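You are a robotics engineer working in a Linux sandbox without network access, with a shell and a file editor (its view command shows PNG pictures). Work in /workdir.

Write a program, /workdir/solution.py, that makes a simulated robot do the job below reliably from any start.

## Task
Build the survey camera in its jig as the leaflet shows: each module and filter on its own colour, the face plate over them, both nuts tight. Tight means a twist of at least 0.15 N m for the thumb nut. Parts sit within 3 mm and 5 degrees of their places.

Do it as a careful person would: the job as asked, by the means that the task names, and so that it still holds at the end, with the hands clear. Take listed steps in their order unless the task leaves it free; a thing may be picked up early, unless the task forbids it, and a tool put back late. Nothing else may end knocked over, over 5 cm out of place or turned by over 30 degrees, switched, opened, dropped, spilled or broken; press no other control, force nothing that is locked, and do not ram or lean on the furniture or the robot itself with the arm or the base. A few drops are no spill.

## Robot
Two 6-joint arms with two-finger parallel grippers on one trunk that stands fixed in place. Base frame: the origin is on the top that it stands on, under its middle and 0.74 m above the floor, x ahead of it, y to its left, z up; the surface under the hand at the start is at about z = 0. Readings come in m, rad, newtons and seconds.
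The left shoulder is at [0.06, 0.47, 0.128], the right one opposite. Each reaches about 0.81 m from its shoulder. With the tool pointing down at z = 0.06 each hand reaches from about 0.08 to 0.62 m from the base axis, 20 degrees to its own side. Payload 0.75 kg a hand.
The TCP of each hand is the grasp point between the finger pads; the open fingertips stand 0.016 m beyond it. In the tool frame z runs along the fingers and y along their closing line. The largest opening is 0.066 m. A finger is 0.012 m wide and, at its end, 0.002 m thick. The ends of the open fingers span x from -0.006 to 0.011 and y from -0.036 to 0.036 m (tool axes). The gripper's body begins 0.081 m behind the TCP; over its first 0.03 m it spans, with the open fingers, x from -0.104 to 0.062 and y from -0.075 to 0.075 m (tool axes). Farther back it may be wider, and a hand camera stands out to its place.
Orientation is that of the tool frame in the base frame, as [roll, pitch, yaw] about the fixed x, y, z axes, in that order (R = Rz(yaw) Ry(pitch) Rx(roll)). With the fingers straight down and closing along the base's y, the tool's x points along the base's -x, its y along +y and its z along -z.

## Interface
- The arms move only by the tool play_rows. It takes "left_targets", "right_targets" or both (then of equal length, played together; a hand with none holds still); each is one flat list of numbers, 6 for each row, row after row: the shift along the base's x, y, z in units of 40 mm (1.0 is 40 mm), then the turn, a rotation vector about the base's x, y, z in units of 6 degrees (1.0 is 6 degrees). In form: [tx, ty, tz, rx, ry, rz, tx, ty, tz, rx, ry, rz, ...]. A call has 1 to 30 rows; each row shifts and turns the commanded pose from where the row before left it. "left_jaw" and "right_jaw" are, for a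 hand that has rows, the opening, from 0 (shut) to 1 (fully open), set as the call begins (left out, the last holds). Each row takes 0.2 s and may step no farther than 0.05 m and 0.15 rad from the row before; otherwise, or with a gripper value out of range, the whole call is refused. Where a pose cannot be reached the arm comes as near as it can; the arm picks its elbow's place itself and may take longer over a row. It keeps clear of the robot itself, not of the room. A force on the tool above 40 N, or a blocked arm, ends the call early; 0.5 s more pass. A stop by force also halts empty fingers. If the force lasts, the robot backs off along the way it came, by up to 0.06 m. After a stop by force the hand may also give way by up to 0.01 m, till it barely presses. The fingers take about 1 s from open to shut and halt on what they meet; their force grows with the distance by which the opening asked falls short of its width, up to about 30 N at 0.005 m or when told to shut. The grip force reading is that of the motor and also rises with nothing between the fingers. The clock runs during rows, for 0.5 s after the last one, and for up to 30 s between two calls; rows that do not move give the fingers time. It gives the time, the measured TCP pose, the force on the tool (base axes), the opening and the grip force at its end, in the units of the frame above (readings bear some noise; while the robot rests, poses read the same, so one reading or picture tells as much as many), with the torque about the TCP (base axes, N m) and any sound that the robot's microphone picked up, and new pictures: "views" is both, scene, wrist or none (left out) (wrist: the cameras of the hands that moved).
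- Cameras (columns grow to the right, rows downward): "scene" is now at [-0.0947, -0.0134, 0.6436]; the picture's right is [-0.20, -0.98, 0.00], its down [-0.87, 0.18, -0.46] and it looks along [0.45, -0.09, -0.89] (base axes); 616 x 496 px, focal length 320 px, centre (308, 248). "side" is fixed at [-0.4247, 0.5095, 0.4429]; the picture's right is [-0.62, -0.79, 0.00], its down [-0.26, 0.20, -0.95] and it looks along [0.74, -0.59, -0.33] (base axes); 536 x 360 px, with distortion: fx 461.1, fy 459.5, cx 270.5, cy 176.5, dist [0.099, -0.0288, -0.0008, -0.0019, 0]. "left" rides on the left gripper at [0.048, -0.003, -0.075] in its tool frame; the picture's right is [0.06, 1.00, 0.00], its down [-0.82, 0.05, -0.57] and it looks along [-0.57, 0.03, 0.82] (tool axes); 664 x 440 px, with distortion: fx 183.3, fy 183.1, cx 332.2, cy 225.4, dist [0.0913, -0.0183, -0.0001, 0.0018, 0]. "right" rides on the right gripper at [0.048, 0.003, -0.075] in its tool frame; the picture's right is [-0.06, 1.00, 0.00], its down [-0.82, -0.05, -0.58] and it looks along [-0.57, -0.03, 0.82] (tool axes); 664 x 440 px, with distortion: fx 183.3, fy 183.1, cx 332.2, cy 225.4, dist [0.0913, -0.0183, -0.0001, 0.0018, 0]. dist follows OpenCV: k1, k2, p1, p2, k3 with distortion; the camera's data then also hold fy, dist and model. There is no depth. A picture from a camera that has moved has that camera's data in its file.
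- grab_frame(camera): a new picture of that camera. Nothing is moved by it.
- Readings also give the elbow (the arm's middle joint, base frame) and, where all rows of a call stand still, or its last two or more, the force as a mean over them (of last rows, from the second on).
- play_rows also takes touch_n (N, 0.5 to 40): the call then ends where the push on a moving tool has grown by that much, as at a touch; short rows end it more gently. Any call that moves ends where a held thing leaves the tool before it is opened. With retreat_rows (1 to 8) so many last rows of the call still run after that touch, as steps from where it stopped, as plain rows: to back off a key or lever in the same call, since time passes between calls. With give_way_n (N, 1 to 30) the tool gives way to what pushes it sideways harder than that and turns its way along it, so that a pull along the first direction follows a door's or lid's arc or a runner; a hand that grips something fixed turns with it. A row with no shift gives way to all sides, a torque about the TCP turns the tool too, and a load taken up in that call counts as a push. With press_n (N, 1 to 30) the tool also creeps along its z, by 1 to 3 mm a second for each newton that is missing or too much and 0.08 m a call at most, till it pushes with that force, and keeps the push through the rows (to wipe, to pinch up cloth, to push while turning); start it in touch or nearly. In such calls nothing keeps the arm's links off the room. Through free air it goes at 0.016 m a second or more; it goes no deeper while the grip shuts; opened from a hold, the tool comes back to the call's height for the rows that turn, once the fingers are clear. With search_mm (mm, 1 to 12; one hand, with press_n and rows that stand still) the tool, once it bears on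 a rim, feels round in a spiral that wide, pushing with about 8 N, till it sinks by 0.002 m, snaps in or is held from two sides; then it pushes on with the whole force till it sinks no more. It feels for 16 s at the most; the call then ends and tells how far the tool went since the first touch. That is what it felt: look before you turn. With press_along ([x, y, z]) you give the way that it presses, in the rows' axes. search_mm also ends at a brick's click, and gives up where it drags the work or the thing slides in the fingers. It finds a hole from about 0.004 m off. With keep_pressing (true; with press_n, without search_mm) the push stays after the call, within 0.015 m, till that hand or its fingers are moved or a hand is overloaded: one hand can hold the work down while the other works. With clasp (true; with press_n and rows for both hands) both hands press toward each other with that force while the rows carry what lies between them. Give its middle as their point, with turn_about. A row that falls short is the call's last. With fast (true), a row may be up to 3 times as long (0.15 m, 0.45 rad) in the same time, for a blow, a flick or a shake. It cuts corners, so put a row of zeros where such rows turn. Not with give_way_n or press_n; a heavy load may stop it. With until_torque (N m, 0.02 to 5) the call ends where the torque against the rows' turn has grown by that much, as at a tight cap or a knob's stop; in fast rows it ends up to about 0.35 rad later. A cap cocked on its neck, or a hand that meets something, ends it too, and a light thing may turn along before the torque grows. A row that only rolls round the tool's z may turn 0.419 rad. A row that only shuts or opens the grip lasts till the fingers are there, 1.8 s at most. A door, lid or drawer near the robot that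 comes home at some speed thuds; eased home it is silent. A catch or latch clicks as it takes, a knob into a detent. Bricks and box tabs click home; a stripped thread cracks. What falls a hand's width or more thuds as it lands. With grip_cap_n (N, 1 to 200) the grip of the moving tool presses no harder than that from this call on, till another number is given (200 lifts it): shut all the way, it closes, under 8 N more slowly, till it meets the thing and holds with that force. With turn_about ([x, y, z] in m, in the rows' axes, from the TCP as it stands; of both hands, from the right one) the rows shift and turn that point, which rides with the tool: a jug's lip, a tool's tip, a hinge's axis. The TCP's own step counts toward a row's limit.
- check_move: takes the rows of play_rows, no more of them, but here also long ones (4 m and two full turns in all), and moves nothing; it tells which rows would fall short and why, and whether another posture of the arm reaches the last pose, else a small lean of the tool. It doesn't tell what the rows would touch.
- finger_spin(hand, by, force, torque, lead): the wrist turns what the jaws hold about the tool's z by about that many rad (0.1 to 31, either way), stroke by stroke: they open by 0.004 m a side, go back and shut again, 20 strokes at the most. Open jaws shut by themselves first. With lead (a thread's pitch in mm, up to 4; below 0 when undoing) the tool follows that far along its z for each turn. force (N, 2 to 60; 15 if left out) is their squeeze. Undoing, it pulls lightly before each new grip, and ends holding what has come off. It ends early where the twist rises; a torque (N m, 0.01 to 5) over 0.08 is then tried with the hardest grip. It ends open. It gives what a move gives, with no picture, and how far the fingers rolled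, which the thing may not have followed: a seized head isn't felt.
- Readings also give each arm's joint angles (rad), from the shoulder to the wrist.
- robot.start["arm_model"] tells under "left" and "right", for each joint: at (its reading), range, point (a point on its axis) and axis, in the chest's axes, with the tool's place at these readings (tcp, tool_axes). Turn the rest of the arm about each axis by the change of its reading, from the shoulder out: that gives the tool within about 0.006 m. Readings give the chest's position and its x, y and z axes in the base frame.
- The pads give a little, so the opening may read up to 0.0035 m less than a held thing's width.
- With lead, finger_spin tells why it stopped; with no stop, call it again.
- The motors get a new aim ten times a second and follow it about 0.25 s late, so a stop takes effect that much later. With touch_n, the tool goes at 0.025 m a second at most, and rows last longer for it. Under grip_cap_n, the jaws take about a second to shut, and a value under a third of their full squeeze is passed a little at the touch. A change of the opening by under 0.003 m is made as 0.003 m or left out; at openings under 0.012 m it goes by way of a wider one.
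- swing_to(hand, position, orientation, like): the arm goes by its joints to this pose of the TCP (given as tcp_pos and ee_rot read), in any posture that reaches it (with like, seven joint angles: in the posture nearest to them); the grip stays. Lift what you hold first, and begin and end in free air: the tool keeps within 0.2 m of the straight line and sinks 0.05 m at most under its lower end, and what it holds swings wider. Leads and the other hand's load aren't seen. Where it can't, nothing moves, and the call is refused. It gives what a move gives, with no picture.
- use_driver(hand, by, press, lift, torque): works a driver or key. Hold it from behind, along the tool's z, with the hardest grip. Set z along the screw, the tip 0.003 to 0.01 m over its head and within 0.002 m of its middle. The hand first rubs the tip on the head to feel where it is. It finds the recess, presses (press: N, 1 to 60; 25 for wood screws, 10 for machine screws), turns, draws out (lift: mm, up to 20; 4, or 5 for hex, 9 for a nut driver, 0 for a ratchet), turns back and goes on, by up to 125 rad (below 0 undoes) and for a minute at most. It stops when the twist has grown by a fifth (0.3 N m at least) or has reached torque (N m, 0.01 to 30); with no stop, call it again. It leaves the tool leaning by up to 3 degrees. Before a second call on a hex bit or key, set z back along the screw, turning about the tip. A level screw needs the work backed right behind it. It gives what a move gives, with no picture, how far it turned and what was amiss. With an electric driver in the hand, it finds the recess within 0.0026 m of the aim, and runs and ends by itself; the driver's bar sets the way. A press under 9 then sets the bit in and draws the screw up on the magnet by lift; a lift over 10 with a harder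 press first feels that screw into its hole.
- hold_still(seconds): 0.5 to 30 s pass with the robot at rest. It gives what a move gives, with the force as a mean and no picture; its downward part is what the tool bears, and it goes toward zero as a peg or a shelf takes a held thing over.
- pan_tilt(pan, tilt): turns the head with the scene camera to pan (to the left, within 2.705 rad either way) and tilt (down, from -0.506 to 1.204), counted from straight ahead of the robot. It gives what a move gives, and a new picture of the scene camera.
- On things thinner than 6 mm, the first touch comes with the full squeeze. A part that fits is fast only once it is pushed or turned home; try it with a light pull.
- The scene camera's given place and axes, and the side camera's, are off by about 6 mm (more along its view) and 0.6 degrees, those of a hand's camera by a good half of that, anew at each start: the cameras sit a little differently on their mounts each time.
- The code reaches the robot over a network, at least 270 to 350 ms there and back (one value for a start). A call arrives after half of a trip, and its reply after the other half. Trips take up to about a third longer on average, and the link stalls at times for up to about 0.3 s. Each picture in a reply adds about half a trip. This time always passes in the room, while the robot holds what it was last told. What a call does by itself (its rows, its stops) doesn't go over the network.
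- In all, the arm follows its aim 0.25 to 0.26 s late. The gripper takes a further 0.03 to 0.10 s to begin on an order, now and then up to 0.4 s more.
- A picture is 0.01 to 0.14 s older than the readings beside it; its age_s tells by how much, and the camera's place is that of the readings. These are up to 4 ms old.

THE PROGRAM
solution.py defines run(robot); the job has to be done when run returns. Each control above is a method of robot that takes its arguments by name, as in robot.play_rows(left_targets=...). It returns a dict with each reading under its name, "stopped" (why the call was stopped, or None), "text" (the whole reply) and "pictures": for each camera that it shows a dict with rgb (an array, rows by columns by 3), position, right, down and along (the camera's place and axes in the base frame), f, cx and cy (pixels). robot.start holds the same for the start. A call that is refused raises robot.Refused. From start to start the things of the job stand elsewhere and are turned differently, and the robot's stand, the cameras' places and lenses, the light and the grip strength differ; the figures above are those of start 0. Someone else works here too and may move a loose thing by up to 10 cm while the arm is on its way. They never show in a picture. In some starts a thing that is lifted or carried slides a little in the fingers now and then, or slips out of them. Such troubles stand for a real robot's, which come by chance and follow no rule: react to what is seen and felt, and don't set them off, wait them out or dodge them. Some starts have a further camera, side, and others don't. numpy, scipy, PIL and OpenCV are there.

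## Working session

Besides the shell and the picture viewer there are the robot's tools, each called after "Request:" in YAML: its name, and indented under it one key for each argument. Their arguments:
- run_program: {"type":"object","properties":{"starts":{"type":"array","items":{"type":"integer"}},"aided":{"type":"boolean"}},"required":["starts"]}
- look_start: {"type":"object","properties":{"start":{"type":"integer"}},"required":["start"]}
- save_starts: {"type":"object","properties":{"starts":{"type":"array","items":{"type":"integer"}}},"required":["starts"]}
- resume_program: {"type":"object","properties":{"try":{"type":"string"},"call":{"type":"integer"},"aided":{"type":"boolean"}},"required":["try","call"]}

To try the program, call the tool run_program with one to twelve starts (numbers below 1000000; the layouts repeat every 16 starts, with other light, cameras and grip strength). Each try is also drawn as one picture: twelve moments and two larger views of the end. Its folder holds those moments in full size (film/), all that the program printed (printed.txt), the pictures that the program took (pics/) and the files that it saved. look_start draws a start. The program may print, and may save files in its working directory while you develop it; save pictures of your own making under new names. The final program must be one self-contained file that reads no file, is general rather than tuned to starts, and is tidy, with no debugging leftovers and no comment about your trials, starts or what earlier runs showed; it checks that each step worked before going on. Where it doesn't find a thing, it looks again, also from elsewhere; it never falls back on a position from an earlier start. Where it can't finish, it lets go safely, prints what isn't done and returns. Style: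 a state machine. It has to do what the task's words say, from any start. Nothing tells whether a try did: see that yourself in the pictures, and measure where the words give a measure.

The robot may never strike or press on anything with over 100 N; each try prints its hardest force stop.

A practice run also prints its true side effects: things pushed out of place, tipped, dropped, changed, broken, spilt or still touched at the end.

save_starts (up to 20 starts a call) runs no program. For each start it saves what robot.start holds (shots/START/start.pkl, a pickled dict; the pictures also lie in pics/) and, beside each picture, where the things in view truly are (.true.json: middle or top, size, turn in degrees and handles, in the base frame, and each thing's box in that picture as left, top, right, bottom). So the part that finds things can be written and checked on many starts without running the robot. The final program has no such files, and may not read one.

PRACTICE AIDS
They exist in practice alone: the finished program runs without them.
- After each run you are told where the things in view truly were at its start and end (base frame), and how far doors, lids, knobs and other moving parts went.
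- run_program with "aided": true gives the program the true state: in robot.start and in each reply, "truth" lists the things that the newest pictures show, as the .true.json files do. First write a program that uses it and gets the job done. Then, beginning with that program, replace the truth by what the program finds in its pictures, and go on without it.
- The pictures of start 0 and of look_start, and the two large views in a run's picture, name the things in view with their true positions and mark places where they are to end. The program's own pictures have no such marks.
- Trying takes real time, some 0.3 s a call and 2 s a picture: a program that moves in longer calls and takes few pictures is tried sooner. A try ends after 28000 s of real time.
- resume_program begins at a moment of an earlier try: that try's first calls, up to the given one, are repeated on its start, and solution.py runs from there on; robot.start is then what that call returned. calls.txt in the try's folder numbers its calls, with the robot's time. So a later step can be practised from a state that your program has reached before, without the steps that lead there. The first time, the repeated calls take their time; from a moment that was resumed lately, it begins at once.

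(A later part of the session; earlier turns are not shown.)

Request:
run_program:
  starts: [215,216,217,218,219,220,221,222,223,224,225,226]

```text
start 215: the program ran to its end; ended at 979 s after 442 calls; force stops 0; side effects: none; picture: runs/072_start215/film.png
truly, at the start (base frame, m): blue camera module middle [0.382, 0.364, 0.02], turned 126.0 degrees; blue lens filter middle [0.286, -0.304, 0.009], turned 17.0 degrees; green camera module middle [0.38, 0.058, 0.02], turned 2.0 degrees; green lens filter middle [0.263, -0.102, 0.009], turned 28.0 degrees; red camera module middle [0.418, 0.199, 0.02], turned -20.0 degrees; red lens filter middle [0.352, 0.16, 0.009], turned 158.0 degrees; purple camera module middle [0.276, 0.168, 0.02], turned -119.0 degrees; purple lens filter middle [0.322, -0.204, 0.009], turned 146.0 degrees; face plate middle [0.045, -0.153, 0.013], turned -152.0 degrees; thumb nut middle [0.196, 0.296, 0.011], turned 160.0 degrees; thumb nut middle [0.095, 0.248, 0.011], turned -97.0 degrees; tablet computer middle [0.613, -0.5, 0.004], turned -86.0 degrees; torch middle [0.613, 0.54, 0.022], turned -94.0 degrees
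truly, at the end (base frame, m): blue camera module middle [0.263, 0.045, 0.036], turned -1.0 degrees; blue lens filter middle [0.263, 0.046, 0.052], turned 45.0 degrees; green camera module middle [0.262, -0.005, 0.036], turned 89.0 degrees; green lens filter middle [0.262, -0.005, 0.052], turned -93.0 degrees; red camera module middle [0.214, 0.046, 0.036], turned -1.0 degrees; red lens filter middle [0.214, 0.046, 0.052], turned 7.0 degrees; purple camera module middle [0.213, -0.004, 0.036], turned 180.0 degrees; purple lens filter middle [0.213, -0.004, 0.052], turned 145.0 degrees; face plate middle [0.238, 0.02, 0.058], turned -91.0 degrees; thumb nut middle [0.239, 0.088, 0.06], turned -64.0 degrees; thumb nut middle [0.237, -0.048, 0.06], turned 133.0 degrees; torch middle [0.613, 0.54, 0.022], turned -94.0 degrees; tablet computer middle [0.613, -0.5, 0.004], turned -86.0 degrees
The survey camera is built and both nuts are tight.

start 216: the program ran to its end; ended at 1061 s after 487 calls; force stops 0; side effects: none; picture: runs/072_start216/film.png
truly, at the start (base frame, m): blue camera module middle [0.296, 0.213, 0.02], turned -125.0 degrees; blue lens filter middle [0.357, -0.131, 0.009], turned 92.0 degrees; green camera module middle [0.309, 0.298, 0.02], turned -106.0 degrees; green lens filter middle [0.397, 0.025, 0.009], turned 44.0 degrees; red camera module middle [0.185, 0.047, 0.02], turned 90.0 degrees; red lens filter middle [0.47, -0.024, 0.009], turned 0.0 degrees; purple camera module middle [0.083, 0.255, 0.02], turned 140.0 degrees; purple lens filter middle [0.149, -0.222, 0.009], turned 126.0 degrees; face plate middle [0.346, -0.387, 0.013], turned -24.0 degrees; thumb nut middle [0.285, 0.142, 0.011],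 turned -81.0 degrees; thumb nut middle [0.208, 0.226, 0.011], turned -16.0 degrees; camera housing middle [0.288, 0.02, 0.032], turned -90.0 degrees; leaflet middle [0.613, -0.061, 0.133], turned -95.0 degrees
truly, at the end (base frame, m): blue camera module middle [0.313, 0.045, 0.036], turned -90.0 degrees; blue lens filter middle [0.314, 0.045, 0.052], turned 1.0 degrees; green camera module middle [0.312, -0.005, 0.036], turned 179.0 degrees; green lens filter middle [0.313, -0.005, 0.052], turned 165.0 degrees; red camera module middle [0.264, 0.046, 0.036], turned -91.0 degrees; red lens filter middle [0.264, 0.046, 0.052], turned -16.0 degrees; purple camera module middle [0.263, -0.004, 0.036], turned 89.0 degrees; purple lens filter middle [0.264, -0.004, 0.052], turned 126.0 degrees; face plate middle [0.288, 0.021, 0.058], turned 89.0 degrees; thumb nut middle [0.287, -0.048, 0.06], turned 25.0 degrees; thumb nut middle [0.289, 0.088, 0.06], turned 125.0 degrees; torch middle [0.663, 0.54, 0.022], turned -94.0 degrees; tablet computer middle [0.663, -0.5, 0.004], turned -86.0 degrees
The survey camera is built and both nuts are tight.

start 217: the program ran to its end; ended at 952 s after 462 calls; force stops 0; side effects: none; picture: runs/072_start217/film.png
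truly, at the start (base frame, m): blue camera module middle [0.4, 0.108, 0.02], turned 99.0 degrees; blue lens filter middle [0.164, 0.084, 0.009], turned 86.0 degrees; green camera module middle [0.335, 0.272, 0.02], turned -77.0 degrees; green lens filter middle [0.264, -0.184, 0.009], turned 44.0 degrees; red camera module middle [0.319, 0.181, 0.02], turned -162.0 degrees; red lens filter middle [0.213, -0.101, 0.009], turned -151.0 degrees; purple camera module middle [0.415, 0.302, 0.02], turned 29.0 degrees; purple lens filter middle [0.273, -0.106, 0.009], turned 5.0 degrees; face plate middle [0.276, -0.393, 0.013], turned 170.0 degrees; thumb nut middle [0.196, 0.167, 0.011], turned -120.0 degrees; thumb nut middle [0.396, 0.179, 0.011], turned 171.0 degrees; camera housing middle [0.288, 0.02, 0.032], turned -90.0 degrees; leaflet middle [0.635, -0.096, 0.133], turned -103.0 degrees
truly, at the end (base frame, m): blue camera module middle [0.313, 0.045, 0.036], turned -91.0 degrees; blue lens filter middle [0.312, 0.045, 0.052], turned 145.0 degrees; green camera module middle [0.312, -0.005, 0.036], turned -90.0 degrees; green lens filter middle [0.312, -0.005, 0.052], turned -136.0 degrees; red camera module middle [0.263, 0.046, 0.036], turned 89.0 degrees; red lens filter middle [0.263, 0.046, 0.052], turned -61.0 degrees; purple camera module middle [0.263, -0.004, 0.036], turned -90.0 degrees; purple lens filter middle [0.263, -0.004, 0.052], turned 5.0 degrees; face plate middle [0.288, 0.021, 0.058], turned -91.0 degrees; thumb nut middle [0.287, -0.048, 0.06], turned 15.0 degrees; thumb nut middle [0.289, 0.088, 0.06], turned -82.0 degrees; torch middle [0.663, 0.54, 0.022], turned -94.0 degrees; tablet computer middle [0.663, -0.5, 0.004], turned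 -86.0 degrees
The survey camera is built and both nuts are tight.

start 218: the program ran to its end; ended at 945 s after 430 calls; force stops 0; side effects: none; picture: runs/072_start218/film.png
truly, at the start (base frame, m): blue camera module middle [0.3, 0.259, 0.02], turned -95.0 degrees; blue lens filter middle [0.186, 0.109, 0.009], turned -63.0 degrees; green camera module middle [0.45, 0.226, 0.02], turned -87.0 degrees; green lens filter middle [0.321, -0.047, 0.009], turned -144.0 degrees; red camera module middle [0.435, 0.123, 0.02], turned -3.0 degrees; red lens filter middle [0.1, -0.052, 0.009], turned 82.0 degrees; purple camera module middle [0.424, 0.454, 0.02], turned -165.0 degrees; purple lens filter middle [0.074, -0.182, 0.009], turned -10.0 degrees; face plate middle [0.392, -0.271, 0.013], turned -116.0 degrees; thumb nut middle [0.026, 0.314, 0.011], turned 121.0 degrees; thumb nut middle [0.236, 0.265, 0.011], turned -95.0 degrees; camera housing middle [0.288, 0.07, 0.032], turned -90.0 degrees; leaflet middle [0.613, -0.037, 0.133], turned -97.0 degrees
truly, at the end (base frame, m): blue camera module middle [0.313, 0.094, 0.036], turned -90.0 degrees; blue lens filter middle [0.313, 0.094, 0.052], turned 147.0 degrees; green camera module middle [0.313, 0.044, 0.036], turned -90.0 degrees; green lens filter middle [0.313, 0.044, 0.052], turned -103.0 degrees; red camera module middle [0.264, 0.095, 0.036], turned 179.0 degrees; red lens filter middle [0.264, 0.094, 0.052], turned 168.0 degrees; purple camera module middle [0.263, 0.045, 0.036], turned -1.0 degrees; purple lens filter middle [0.263, 0.045, 0.052], turned 109.0 degrees; face plate middle [0.288, 0.07, 0.058], turned -90.0 degrees; thumb nut middle [0.288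, 0.138, 0.06], turned -69.0 degrees; thumb nut middle [0.288, 0.002, 0.06], turned 30.0 degrees; tablet computer middle [0.663, -0.45, 0.004], turned -86.0 degrees; torch middle [0.663, 0.59, 0.022], turned -94.0 degrees; camera housing middle [0.288, 0.07, 0.032], turned -90.0 degrees
The survey camera is built and both nuts are tight.

start 219: the program ran to its end; ended at 999 s after 438 calls; force stops 0; side effects: none; picture: runs/072_start219/film.png
truly, at the start (base frame, m): blue camera module middle [0.225, 0.234, 0.02], turned 21.0 degrees; blue lens filter middle [0.329, 0.022, 0.009], turned -63.0 degrees; green camera module middle [0.352, 0.365, 0.02], turned -71.0 degrees; green lens filter middle [0.106, -0.139, 0.009], turned 101.0 degrees; red camera module middle [0.317, 0.135, 0.02], turned -67.0 degrees; red lens filter middle [0.125, 0.009, 0.009], turned -58.0 degrees; purple camera module middle [0.173, 0.23, 0.02], turned 93.0 degrees; purple lens filter middle [0.375, -0.146, 0.009], turned -82.0 degrees; face plate middle [0.226, -0.197, 0.013], turned 91.0 degrees; thumb nut middle [0.354, 0.264, 0.011], turned 97.0 degrees; thumb nut middle [0.044, 0.256, 0.011], turned -12.0 degrees; tablet computer middle [0.613, -0.5, 0.004], turned -86.0 degrees; torch middle [0.613, 0.54, 0.022], turned -94.0 degrees; leaflet middle [0.555, 0.067, 0.133], turned -75.0 degrees
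truly, at the end (base frame, m): blue camera module middle [0.263, 0.045, 0.036], turned -1.0 degrees; blue lens filter middle [0.263, 0.045, 0.052], turned -33.0 degrees; green camera module middle [0.262, -0.004, 0.036], turned -180.0 degrees; green lens filter middle [0.262, -0.004, 0.052], turned 11.0 degrees; red camera module middle [0.213, 0.046, 0.036], turned -90.0 degrees; red lens filter middle [0.213, 0.046, 0.052], turned 2.0 degrees; purple camera module middle [0.212, -0.004, 0.036], turned 0.0 degrees; purple lens filter middle [0.212, -0.004, 0.052], turned -81.0 degrees; face plate middle [0.238, 0.021, 0.058], turned 89.0 degrees; thumb nut middle [0.238, 0.088, 0.06], turned -9.0 degrees; thumb nut middle [0.237, -0.048, 0.06], turned -81.0 degrees; torch middle [0.613, 0.54, 0.022], turned -94.0 degrees; tablet computer middle [0.613, -0.5, 0.004], turned -86.0 degrees
The survey camera is built and both nuts are tight.

start 220: the program ran to its end; ended at 981 s after 457 calls; force stops 0; side effects: none; picture: runs/072_start220/film.png
truly, at the start (base frame, m): blue camera module middle [0.126, 0.145, 0.02], turned 153.0 degrees; blue lens filter middle [0.375, -0.151, 0.009], turned -45.0 degrees; green camera module middle [0.196, 0.208, 0.02], turned 45.0 degrees; green lens filter middle [0.214, -0.19, 0.009], turned -114.0 degrees; red camera module middle [0.272, 0.34, 0.02], turned 47.0 degrees; red lens filter middle [0.301, 0.168, 0.009], turned 36.0 degrees; purple camera module middle [0.026, 0.214, 0.02], turned -50.0 degrees; purple lens filter middle [0.316, -0.109, 0.009], turned 9.0 degrees; face plate middle [0.315, -0.357, 0.013], turned -120.0 degrees; thumb nut middle [0.348, 0.446, 0.011], turned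 167.0 degrees; thumb nut middle [0.408, 0.368, 0.011], turned 86.0 degrees; tablet computer middle [0.663, -0.5, 0.004], turned -86.0 degrees
truly, at the end (base frame, m): blue camera module middle [0.313, 0.045, 0.036], turned 180.0 degrees; blue lens filter middle [0.313, 0.044, 0.052], turned 44.0 degrees; green camera module middle [0.313, -0.005, 0.036], turned 90.0 degrees; green lens filter middle [0.313, -0.004, 0.052], turned 45.0 degrees; red camera module middle [0.263, 0.046, 0.036], turned 180.0 degrees; red lens filter middle [0.263, 0.046, 0.052], turned 95.0 degrees; purple camera module middle [0.262, -0.004, 0.036], turned -1.0 degrees; purple lens filter middle [0.262, -0.004, 0.052], turned 132.0 degrees; face plate middle [0.288, 0.02, 0.058], turned -91.0 degrees; thumb nut middle [0.289, 0.088, 0.06], turned -126.0 degrees; thumb nut middle [0.287, -0.048, 0.06], turned 135.0 degrees; torch middle [0.663, 0.54, 0.022], turned -94.0 degrees; tablet computer middle [0.663, -0.5, 0.004], turned -86.0 degrees
The survey camera is built and both nuts are tight.

start 221: the program ran to its end; ended at 1089 s after 504 calls; force stops 0; side effects: none; picture: runs/072_start221/film.png
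truly, at the start (base frame, m): blue camera module middle [0.293, 0.197, 0.02], turned 65.0 degrees; blue lens filter middle [0.169, 0.035, 0.009], turned -119.0 degrees; green camera module middle [0.389, 0.065, 0.02], turned -144.0 degrees; green lens filter middle [0.261, -0.222, 0.009], turned -10.0 degrees; red camera module middle [0.288, 0.311, 0.02], turned 29.0 degrees; red lens filter middle [0.267, -0.136, 0.009], turned -144.0 degrees; purple camera module middle [0.149, 0.299, 0.02], turned 50.0 degrees; purple lens filter middle [0.197, -0.09, 0.009], turned -132.0 degrees; face plate middle [0.377, -0.376, 0.013], turned 48.0 degrees; thumb nut middle [0.181, 0.103, 0.011], turned 70.0 degrees; thumb nut middle [0.139, 0.15, 0.011], turned 149.0 degrees; camera housing middle [0.288, 0.02, 0.032], turned -90.0 degrees; leaflet middle [0.577, 0.069, 0.133], turned -94.0 degrees
truly, at the end (base frame, m): blue camera module middle [0.314, 0.045, 0.036], turned 180.0 degrees; blue lens filter middle [0.314, 0.046, 0.052], turned 0.0 degrees; green camera module middle [0.312, -0.005, 0.036], turned -90.0 degrees; green lens filter middle [0.313, -0.004, 0.052], turned 137.0 degrees; red camera module middle [0.264, 0.046, 0.036], turned 180.0 degrees; red lens filter middle [0.264, 0.046, 0.052], turned 74.0 degrees; purple camera module middle [0.263, -0.004, 0.036], turned 0.0 degrees; purple lens filter middle [0.263, -0.004, 0.052], turned -13.0 degrees; face plate middle [0.288, 0.021, 0.058], turned 90.0 degrees; thumb nut middle [0.287, -0.048, 0.06], turned 173.0 degrees; thumb nut middle [0.289, 0.088, 0.06], turned -68.0 degrees; torch middle [0.663, 0.54, 0.022], turned -94.0 degrees; tablet computer middle [0.663, -0.5, 0.004], turned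 -86.0 degrees
The survey camera is built and both nuts are tight.

start 222: the program ran to its end; ended at 954 s after 426 calls; force stops 0; side effects: none; picture: runs/072_start222/film.png
truly, at the start (base frame, m): blue camera module middle [0.35, 0.368, 0.02], turned -69.0 degrees; blue lens filter middle [0.37, -0.329, 0.009], turned -42.0 degrees; green camera module middle [0.395, -0.036, 0.02], turned 77.0 degrees; green lens filter middle [0.345, -0.186, 0.009], turned 19.0 degrees; red camera module middle [0.3, 0.251, 0.02], turned -172.0 degrees; red lens filter middle [0.375, 0.169, 0.009], turned -94.0 degrees; purple camera module middle [0.302, 0.191, 0.02], turned -115.0 degrees; purple lens filter middle [0.183, -0.039, 0.009], turned -124.0 degrees; face plate middle [0.185, -0.242, 0.013], turned 114.0 degrees; thumb nut middle [0.109, 0.178, 0.011], turned 35.0 degrees; thumb nut middle [0.209, 0.415, 0.011], turned 27.0 degrees; tablet computer middle [0.663, -0.45, 0.004], turned -86.0 degrees; camera housing middle [0.288, 0.07, 0.032], turned -90.0 degrees; leaflet middle [0.563, 0.067, 0.133], turned -83.0 degrees; power bank middle [0.663, -0.77, 0.008], turned -94.0 degrees
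truly, at the end (base frame, m): blue camera module middle [0.314, 0.095, 0.036], turned -91.0 degrees; blue lens filter middle [0.314, 0.095, 0.052], turned -103.0 degrees; green camera module middle [0.313, 0.045, 0.036], turned 89.0 degrees; green lens filter middle [0.313, 0.045, 0.052], turned 17.0 degrees; red camera module middle [0.264, 0.096, 0.036], turned 179.0 degrees; red lens filter middle [0.264, 0.096, 0.052], turned -124.0 degrees; purple camera module middle [0.263, 0.046, 0.036], turned 89.0 degrees; purple lens filter middle [0.262, 0.046, 0.052], turned 55.0 degrees; face plate middle [0.289, 0.07, 0.058], turned 89.0 degrees; thumb nut middle [0.287, 0.002, 0.06], turned -160.0 degrees; thumb nut middle [0.289, 0.138, 0.06], turned 135.0 degrees; torch middle [0.663, 0.59, 0.022], turned -94.0 degrees; tablet computer middle [0.663, -0.45, 0.004], turned -86.0 degrees
The survey camera is built and both nuts are tight.

start 223: the program ran to its end; ended at 971 s after 440 calls; force stops 0; side effects: none; picture: runs/072_start223/film.png
truly, at the start (base frame, m): blue camera module middle [0.47, 0.178, 0.02], turned 166.0 degrees; blue lens filter middle [0.082, -0.147, 0.009], turned 8.0 degrees; green camera module middle [0.417, 0.013, 0.02], turned -176.0 degrees; green lens filter middle [0.398, 0.101, 0.009], turned -167.0 degrees; red camera module middle [0.443, 0.377, 0.02], turned 86.0 degrees; red lens filter middle [0.297, 0.197, 0.009], turned -175.0 degrees; purple camera module middle [0.308, 0.288, 0.02], turned -161.0 degrees; purple lens filter middle [0.205, -0.011, 0.009], turned 86.0 degrees; face plate middle [0.296, -0.344, 0.013], turned 176.0 degrees; thumb nut middle [0.24, 0.3, 0.011], turned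 -39.0 degrees; thumb nut middle [0.113, 0.065, 0.011], turned -5.0 degrees; camera housing middle [0.288, 0.02, 0.032], turned -90.0 degrees; leaflet middle [0.634, 0.097, 0.133], turned -99.0 degrees; torch middle [0.663, 0.54, 0.022], turned -94.0 degrees
truly, at the end (base frame, m): blue camera module middle [0.313, 0.045, 0.036], turned -90.0 degrees; blue lens filter middle [0.314, 0.045, 0.052], turned 38.0 degrees; green camera module middle [0.313, -0.005, 0.036], turned 180.0 degrees; green lens filter middle [0.313, -0.005, 0.052], turned -76.0 degrees; red camera module middle [0.264, 0.046, 0.036], turned 179.0 degrees; red lens filter middle [0.264, 0.046, 0.052], turned 96.0 degrees; purple camera module middle [0.263, -0.005, 0.036], turned 180.0 degrees; purple lens filter middle [0.264, -0.005, 0.052], turned 116.0 degrees; face plate middle [0.288, 0.021, 0.058], turned -91.0 degrees; thumb nut middle [0.289, 0.088, 0.06], turned -166.0 degrees; thumb nut middle [0.287, -0.048, 0.06], turned 74.0 degrees; torch middle [0.663, 0.54, 0.022], turned -94.0 degrees; tablet computer middle [0.663, -0.5, 0.004], turned -86.0 degrees
The survey camera is built and both nuts are tight.

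start 224: the program ran to its end; ended at 932 s after 410 calls; force stops 0; side effects: none; picture: runs/072_start224/film.png
truly, at the start (base frame, m): blue camera module middle [0.323, 0.182, 0.02], turned -180.0 degrees; blue lens filter middle [0.164, -0.367, 0.009], turned 87.0 degrees; green camera module middle [0.38, 0.078, 0.02], turned 115.0 degrees; green lens filter middle [0.39, -0.016, 0.009], turned 14.0 degrees; red camera module middle [0.4, 0.196, 0.02], turned -83.0 degrees; red lens filter middle [0.222, -0.235, 0.009], turned -7.0 degrees; purple camera module middle [0.301, 0.337, 0.02], turned 11.0 degrees; purple lens filter middle [0.394, -0.323, 0.009], turned 44.0 degrees; face plate middle [0.329, -0.47, 0.013], turned 75.0 degrees; thumb nut middle [0.134, 0.025, 0.011], turned -76.0 degrees; thumb nut middle [0.236, 0.261, 0.011], turned -54.0 degrees; camera housing middle [0.288, -0.08, 0.032], turned -90.0 degrees; leaflet middle [0.567, -0.019, 0.133], turned -88.0 degrees
truly, at the end (base frame, m): blue camera module middle [0.313, -0.055, 0.036], turned -90.0 degrees; blue lens filter middle [0.313, -0.055, 0.052], turned 27.0 degrees; green camera module middle [0.313, -0.105, 0.036], turned 0.0 degrees; green lens filter middle [0.313, -0.105, 0.052], turned -16.0 degrees; red camera module middle [0.263, -0.055, 0.036], turned -90.0 degrees; red lens filter middle [0.263, -0.055, 0.052], turned 172.0 degrees; purple camera module middle [0.262, -0.105, 0.036], turned 180.0 degrees; purple lens filter middle [0.262, -0.105, 0.052], turned 14.0 degrees; face plate middle [0.288, -0.08, 0.058], turned 90.0 degrees; thumb nut middle [0.288, -0.148, 0.06], turned 87.0 degrees; thumb nut middle [0.288, -0.012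, 0.06], turned 77.0 degrees; torch middle [0.663, 0.44, 0.022], turned -94.0 degrees; camera housing middle [0.288, -0.08, 0.032], turned -90.0 degrees; tablet computer middle [0.663, -0.6, 0.004], turned -86.0 degrees
The survey camera is built and both nuts are tight.

start 225: the program ran to its end; ended at 1003 s after 467 calls; force stops 0; side effects: none; picture: runs/072_start225/film.png
truly, at the start (base frame, m): blue camera module middle [0.282, 0.289, 0.02], turned -112.0 degrees; blue lens filter middle [0.182, -0.06, 0.009], turned -144.0 degrees; green camera module middle [0.436, 0.458, 0.02], turned 170.0 degrees; green lens filter middle [0.342, -0.006, 0.009], turned 97.0 degrees; red camera module middle [0.286, 0.539, 0.02], turned 32.0 degrees; red lens filter middle [0.387, 0.077, 0.009], turned 31.0 degrees; purple camera module middle [0.443, 0.302, 0.02], turned -71.0 degrees; purple lens filter middle [0.28, -0.009, 0.009], turned -164.0 degrees; face plate middle [0.186, -0.289, 0.013], turned -124.0 degrees; thumb nut middle [0.33, 0.357, 0.011], turned -5.0 degrees; thumb nut middle [0.075, 0.11, 0.011], turned 58.0 degrees; camera housing middle [0.288, 0.12, 0.032], turned -90.0 degrees; tablet computer middle [0.663, -0.4, 0.004], turned -86.0 degrees; power bank middle [0.663, -0.72, 0.008], turned -94.0 degrees; leaflet middle [0.56, 0.027, 0.133], turned -82.0 degrees
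truly, at the end (base frame, m): blue camera module middle [0.313, 0.145, 0.036], turned -1.0 degrees; blue lens filter middle [0.313, 0.146, 0.052], turned 36.0 degrees; green camera module middle [0.312, 0.095, 0.036], turned 89.0 degrees; green lens filter middle [0.312, 0.096, 0.052], turned 99.0 degrees; red camera module middle [0.263, 0.146, 0.036], turned -1.0 degrees; red lens filter middle [0.264, 0.146, 0.052], turned 30.0 degrees; purple camera module middle [0.262, 0.096, 0.036], turned 89.0 degrees; purple lens filter middle [0.262, 0.096, 0.052], turned -166.0 degrees; face plate middle [0.288, 0.12, 0.058], turned 89.0 degrees; thumb nut middle [0.288, 0.188, 0.06], turned -53.0 degrees; thumb nut middle [0.287, 0.052, 0.06], turned 165.0 degrees; camera housing middle [0.288, 0.12, 0.032], turned -91.0 degrees; tablet computer middle [0.663, -0.4, 0.004], turned -86.0 degrees; torch middle [0.663, 0.64, 0.022], turned -94.0 degrees
The survey camera is built and both nuts are tight.

start 226: the program ran to its end; ended at 1079 s after 470 calls; force stops 0; side effects: none; picture: runs/072_start226/film.png
truly, at the start (base frame, m): blue camera module middle [0.389, -0.177, 0.02], turned -180.0 degrees; blue lens filter middle [0.087, -0.054, 0.009], turned -117.0 degrees; green camera module middle [0.443, -0.028, 0.02], turned 53.0 degrees; green lens filter middle [0.375, -0.083, 0.009], turned 19.0 degrees; red camera module middle [0.146, 0.199, 0.02], turned 179.0 degrees; red lens filter middle [0.296, 0.109, 0.009], turned 138.0 degrees; purple camera module middle [0.102, 0.296, 0.02], turned 86.0 degrees; purple lens filter middle [0.286, -0.323, 0.009], turned -177.0 degrees; face plate middle [0.359, -0.431, 0.013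], turned 175.0 degrees; thumb nut middle [0.455, 0.182, 0.011], turned 117.0 degrees; thumb nut middle [0.391, 0.194, 0.011], turned 36.0 degrees; camera housing middle [0.288, -0.08, 0.032], turned -90.0 degrees; leaflet middle [0.653, -0.136, 0.133], turned -90.0 degrees
truly, at the end (base frame, m): blue camera module middle [0.313, -0.056, 0.036], turned 179.0 degrees; blue lens filter middle [0.312, -0.056, 0.052], turned -59.0 degrees; green camera module middle [0.313, -0.105, 0.036], turned -1.0 degrees; green lens filter middle [0.312, -0.105, 0.052], turned -13.0 degrees; red camera module middle [0.263, -0.055, 0.036], turned 179.0 degrees; red lens filter middle [0.263, -0.056, 0.052], turned -14.0 degrees; purple camera module middle [0.262, -0.105, 0.036], turned -91.0 degrees; purple lens filter middle [0.263, -0.104, 0.052], turned 151.0 degrees; face plate middle [0.288, -0.08, 0.058], turned -90.0 degrees; thumb nut middle [0.287, -0.148, 0.06], turned -171.0 degrees; thumb nut middle [0.288, -0.012, 0.06], turned 128.0 degrees; torch middle [0.663, 0.44, 0.022], turned -94.0 degrees; tablet computer middle [0.663, -0.6, 0.004], turned -86.0 degrees; camera housing middle [0.288, -0.08, 0.032], turned -90.0 degrees
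The survey camera is built and both nuts are tight.
```

```bash
cd /workdir && for d in runs/072_start*; do echo "$d recoveries=$(( $(grep -c swing_to $d/calls.txt) - 2 )) head_looks=$(grep pan_tilt $d/calls.txt | cut -d' ' -f1 | tr '\n' ' ')"; done; md5sum solution.py; python3 - <<'E'
import glob,os,cv2,numpy as np
rows=[]
for d in sorted(glob.glob('runs/072_start*')):
    fs=sorted(glob.glob(d+'/pics/*.png'),key=lambda f:int(os.path.basename(f).split('_')[0]))
    for k in [i for i,f in enumerate(fs) if 'scene' in f][2:]:
        ims=[]
        for f in fs[k-2:k+2]:
            im=cv2.resize(cv2.imread(f),(380,260)); cv2.putText(im,d[-3:]+' '+os.path.basename(f),(3,15),0,.5,(0,255,255),1); ims.append(im)
        rows.append(np.hstack(ims))
print(len(rows))
if rows: cv2.imwrite('view/a.png',np.vstack(rows))
E
```

```text
runs/072_start215 recoveries=0 head_looks=5 
runs/072_start216 recoveries=0 head_looks=5 
runs/072_start217 recoveries=0 head_looks=5 
runs/072_start218 recoveries=0 head_looks=5 
runs/072_start219 recoveries=0 head_looks=5 120 
runs/072_start220 recoveries=0 head_looks=5 
runs/072_start221 recoveries=0 head_looks=5 
runs/072_start222 recoveries=0 head_looks=5 
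runs/072_start223 recoveries=0 head_looks=5 349 
runs/072_start224 recoveries=0 head_looks=5 
runs/072_start225 recoveries=0 head_looks=5 
runs/072_start226 recoveries=0 head_looks=5 66 
12fca2617beccbe1e01fe9565e6caadc  solution.py
3
```

View /workdir/view/a.png

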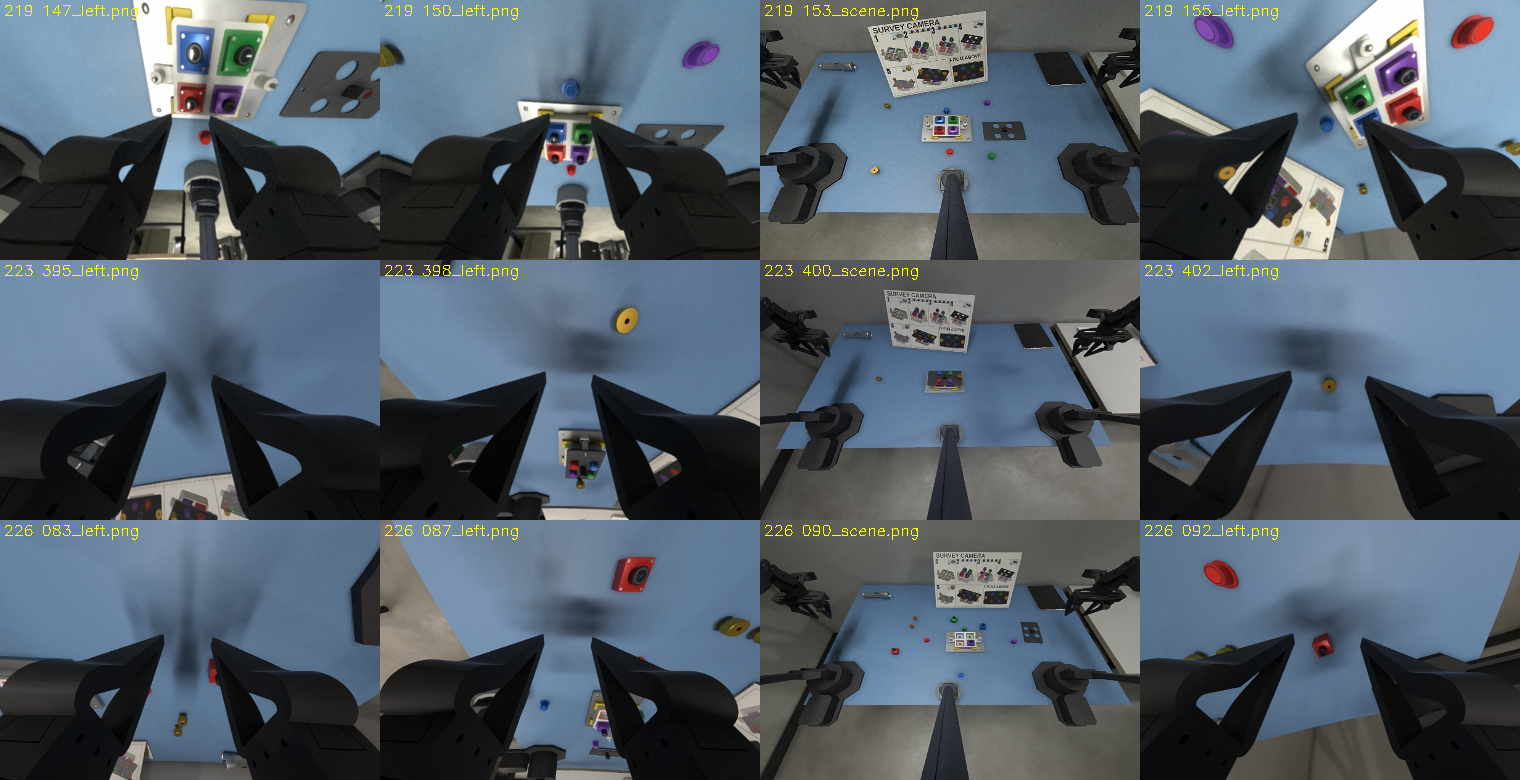

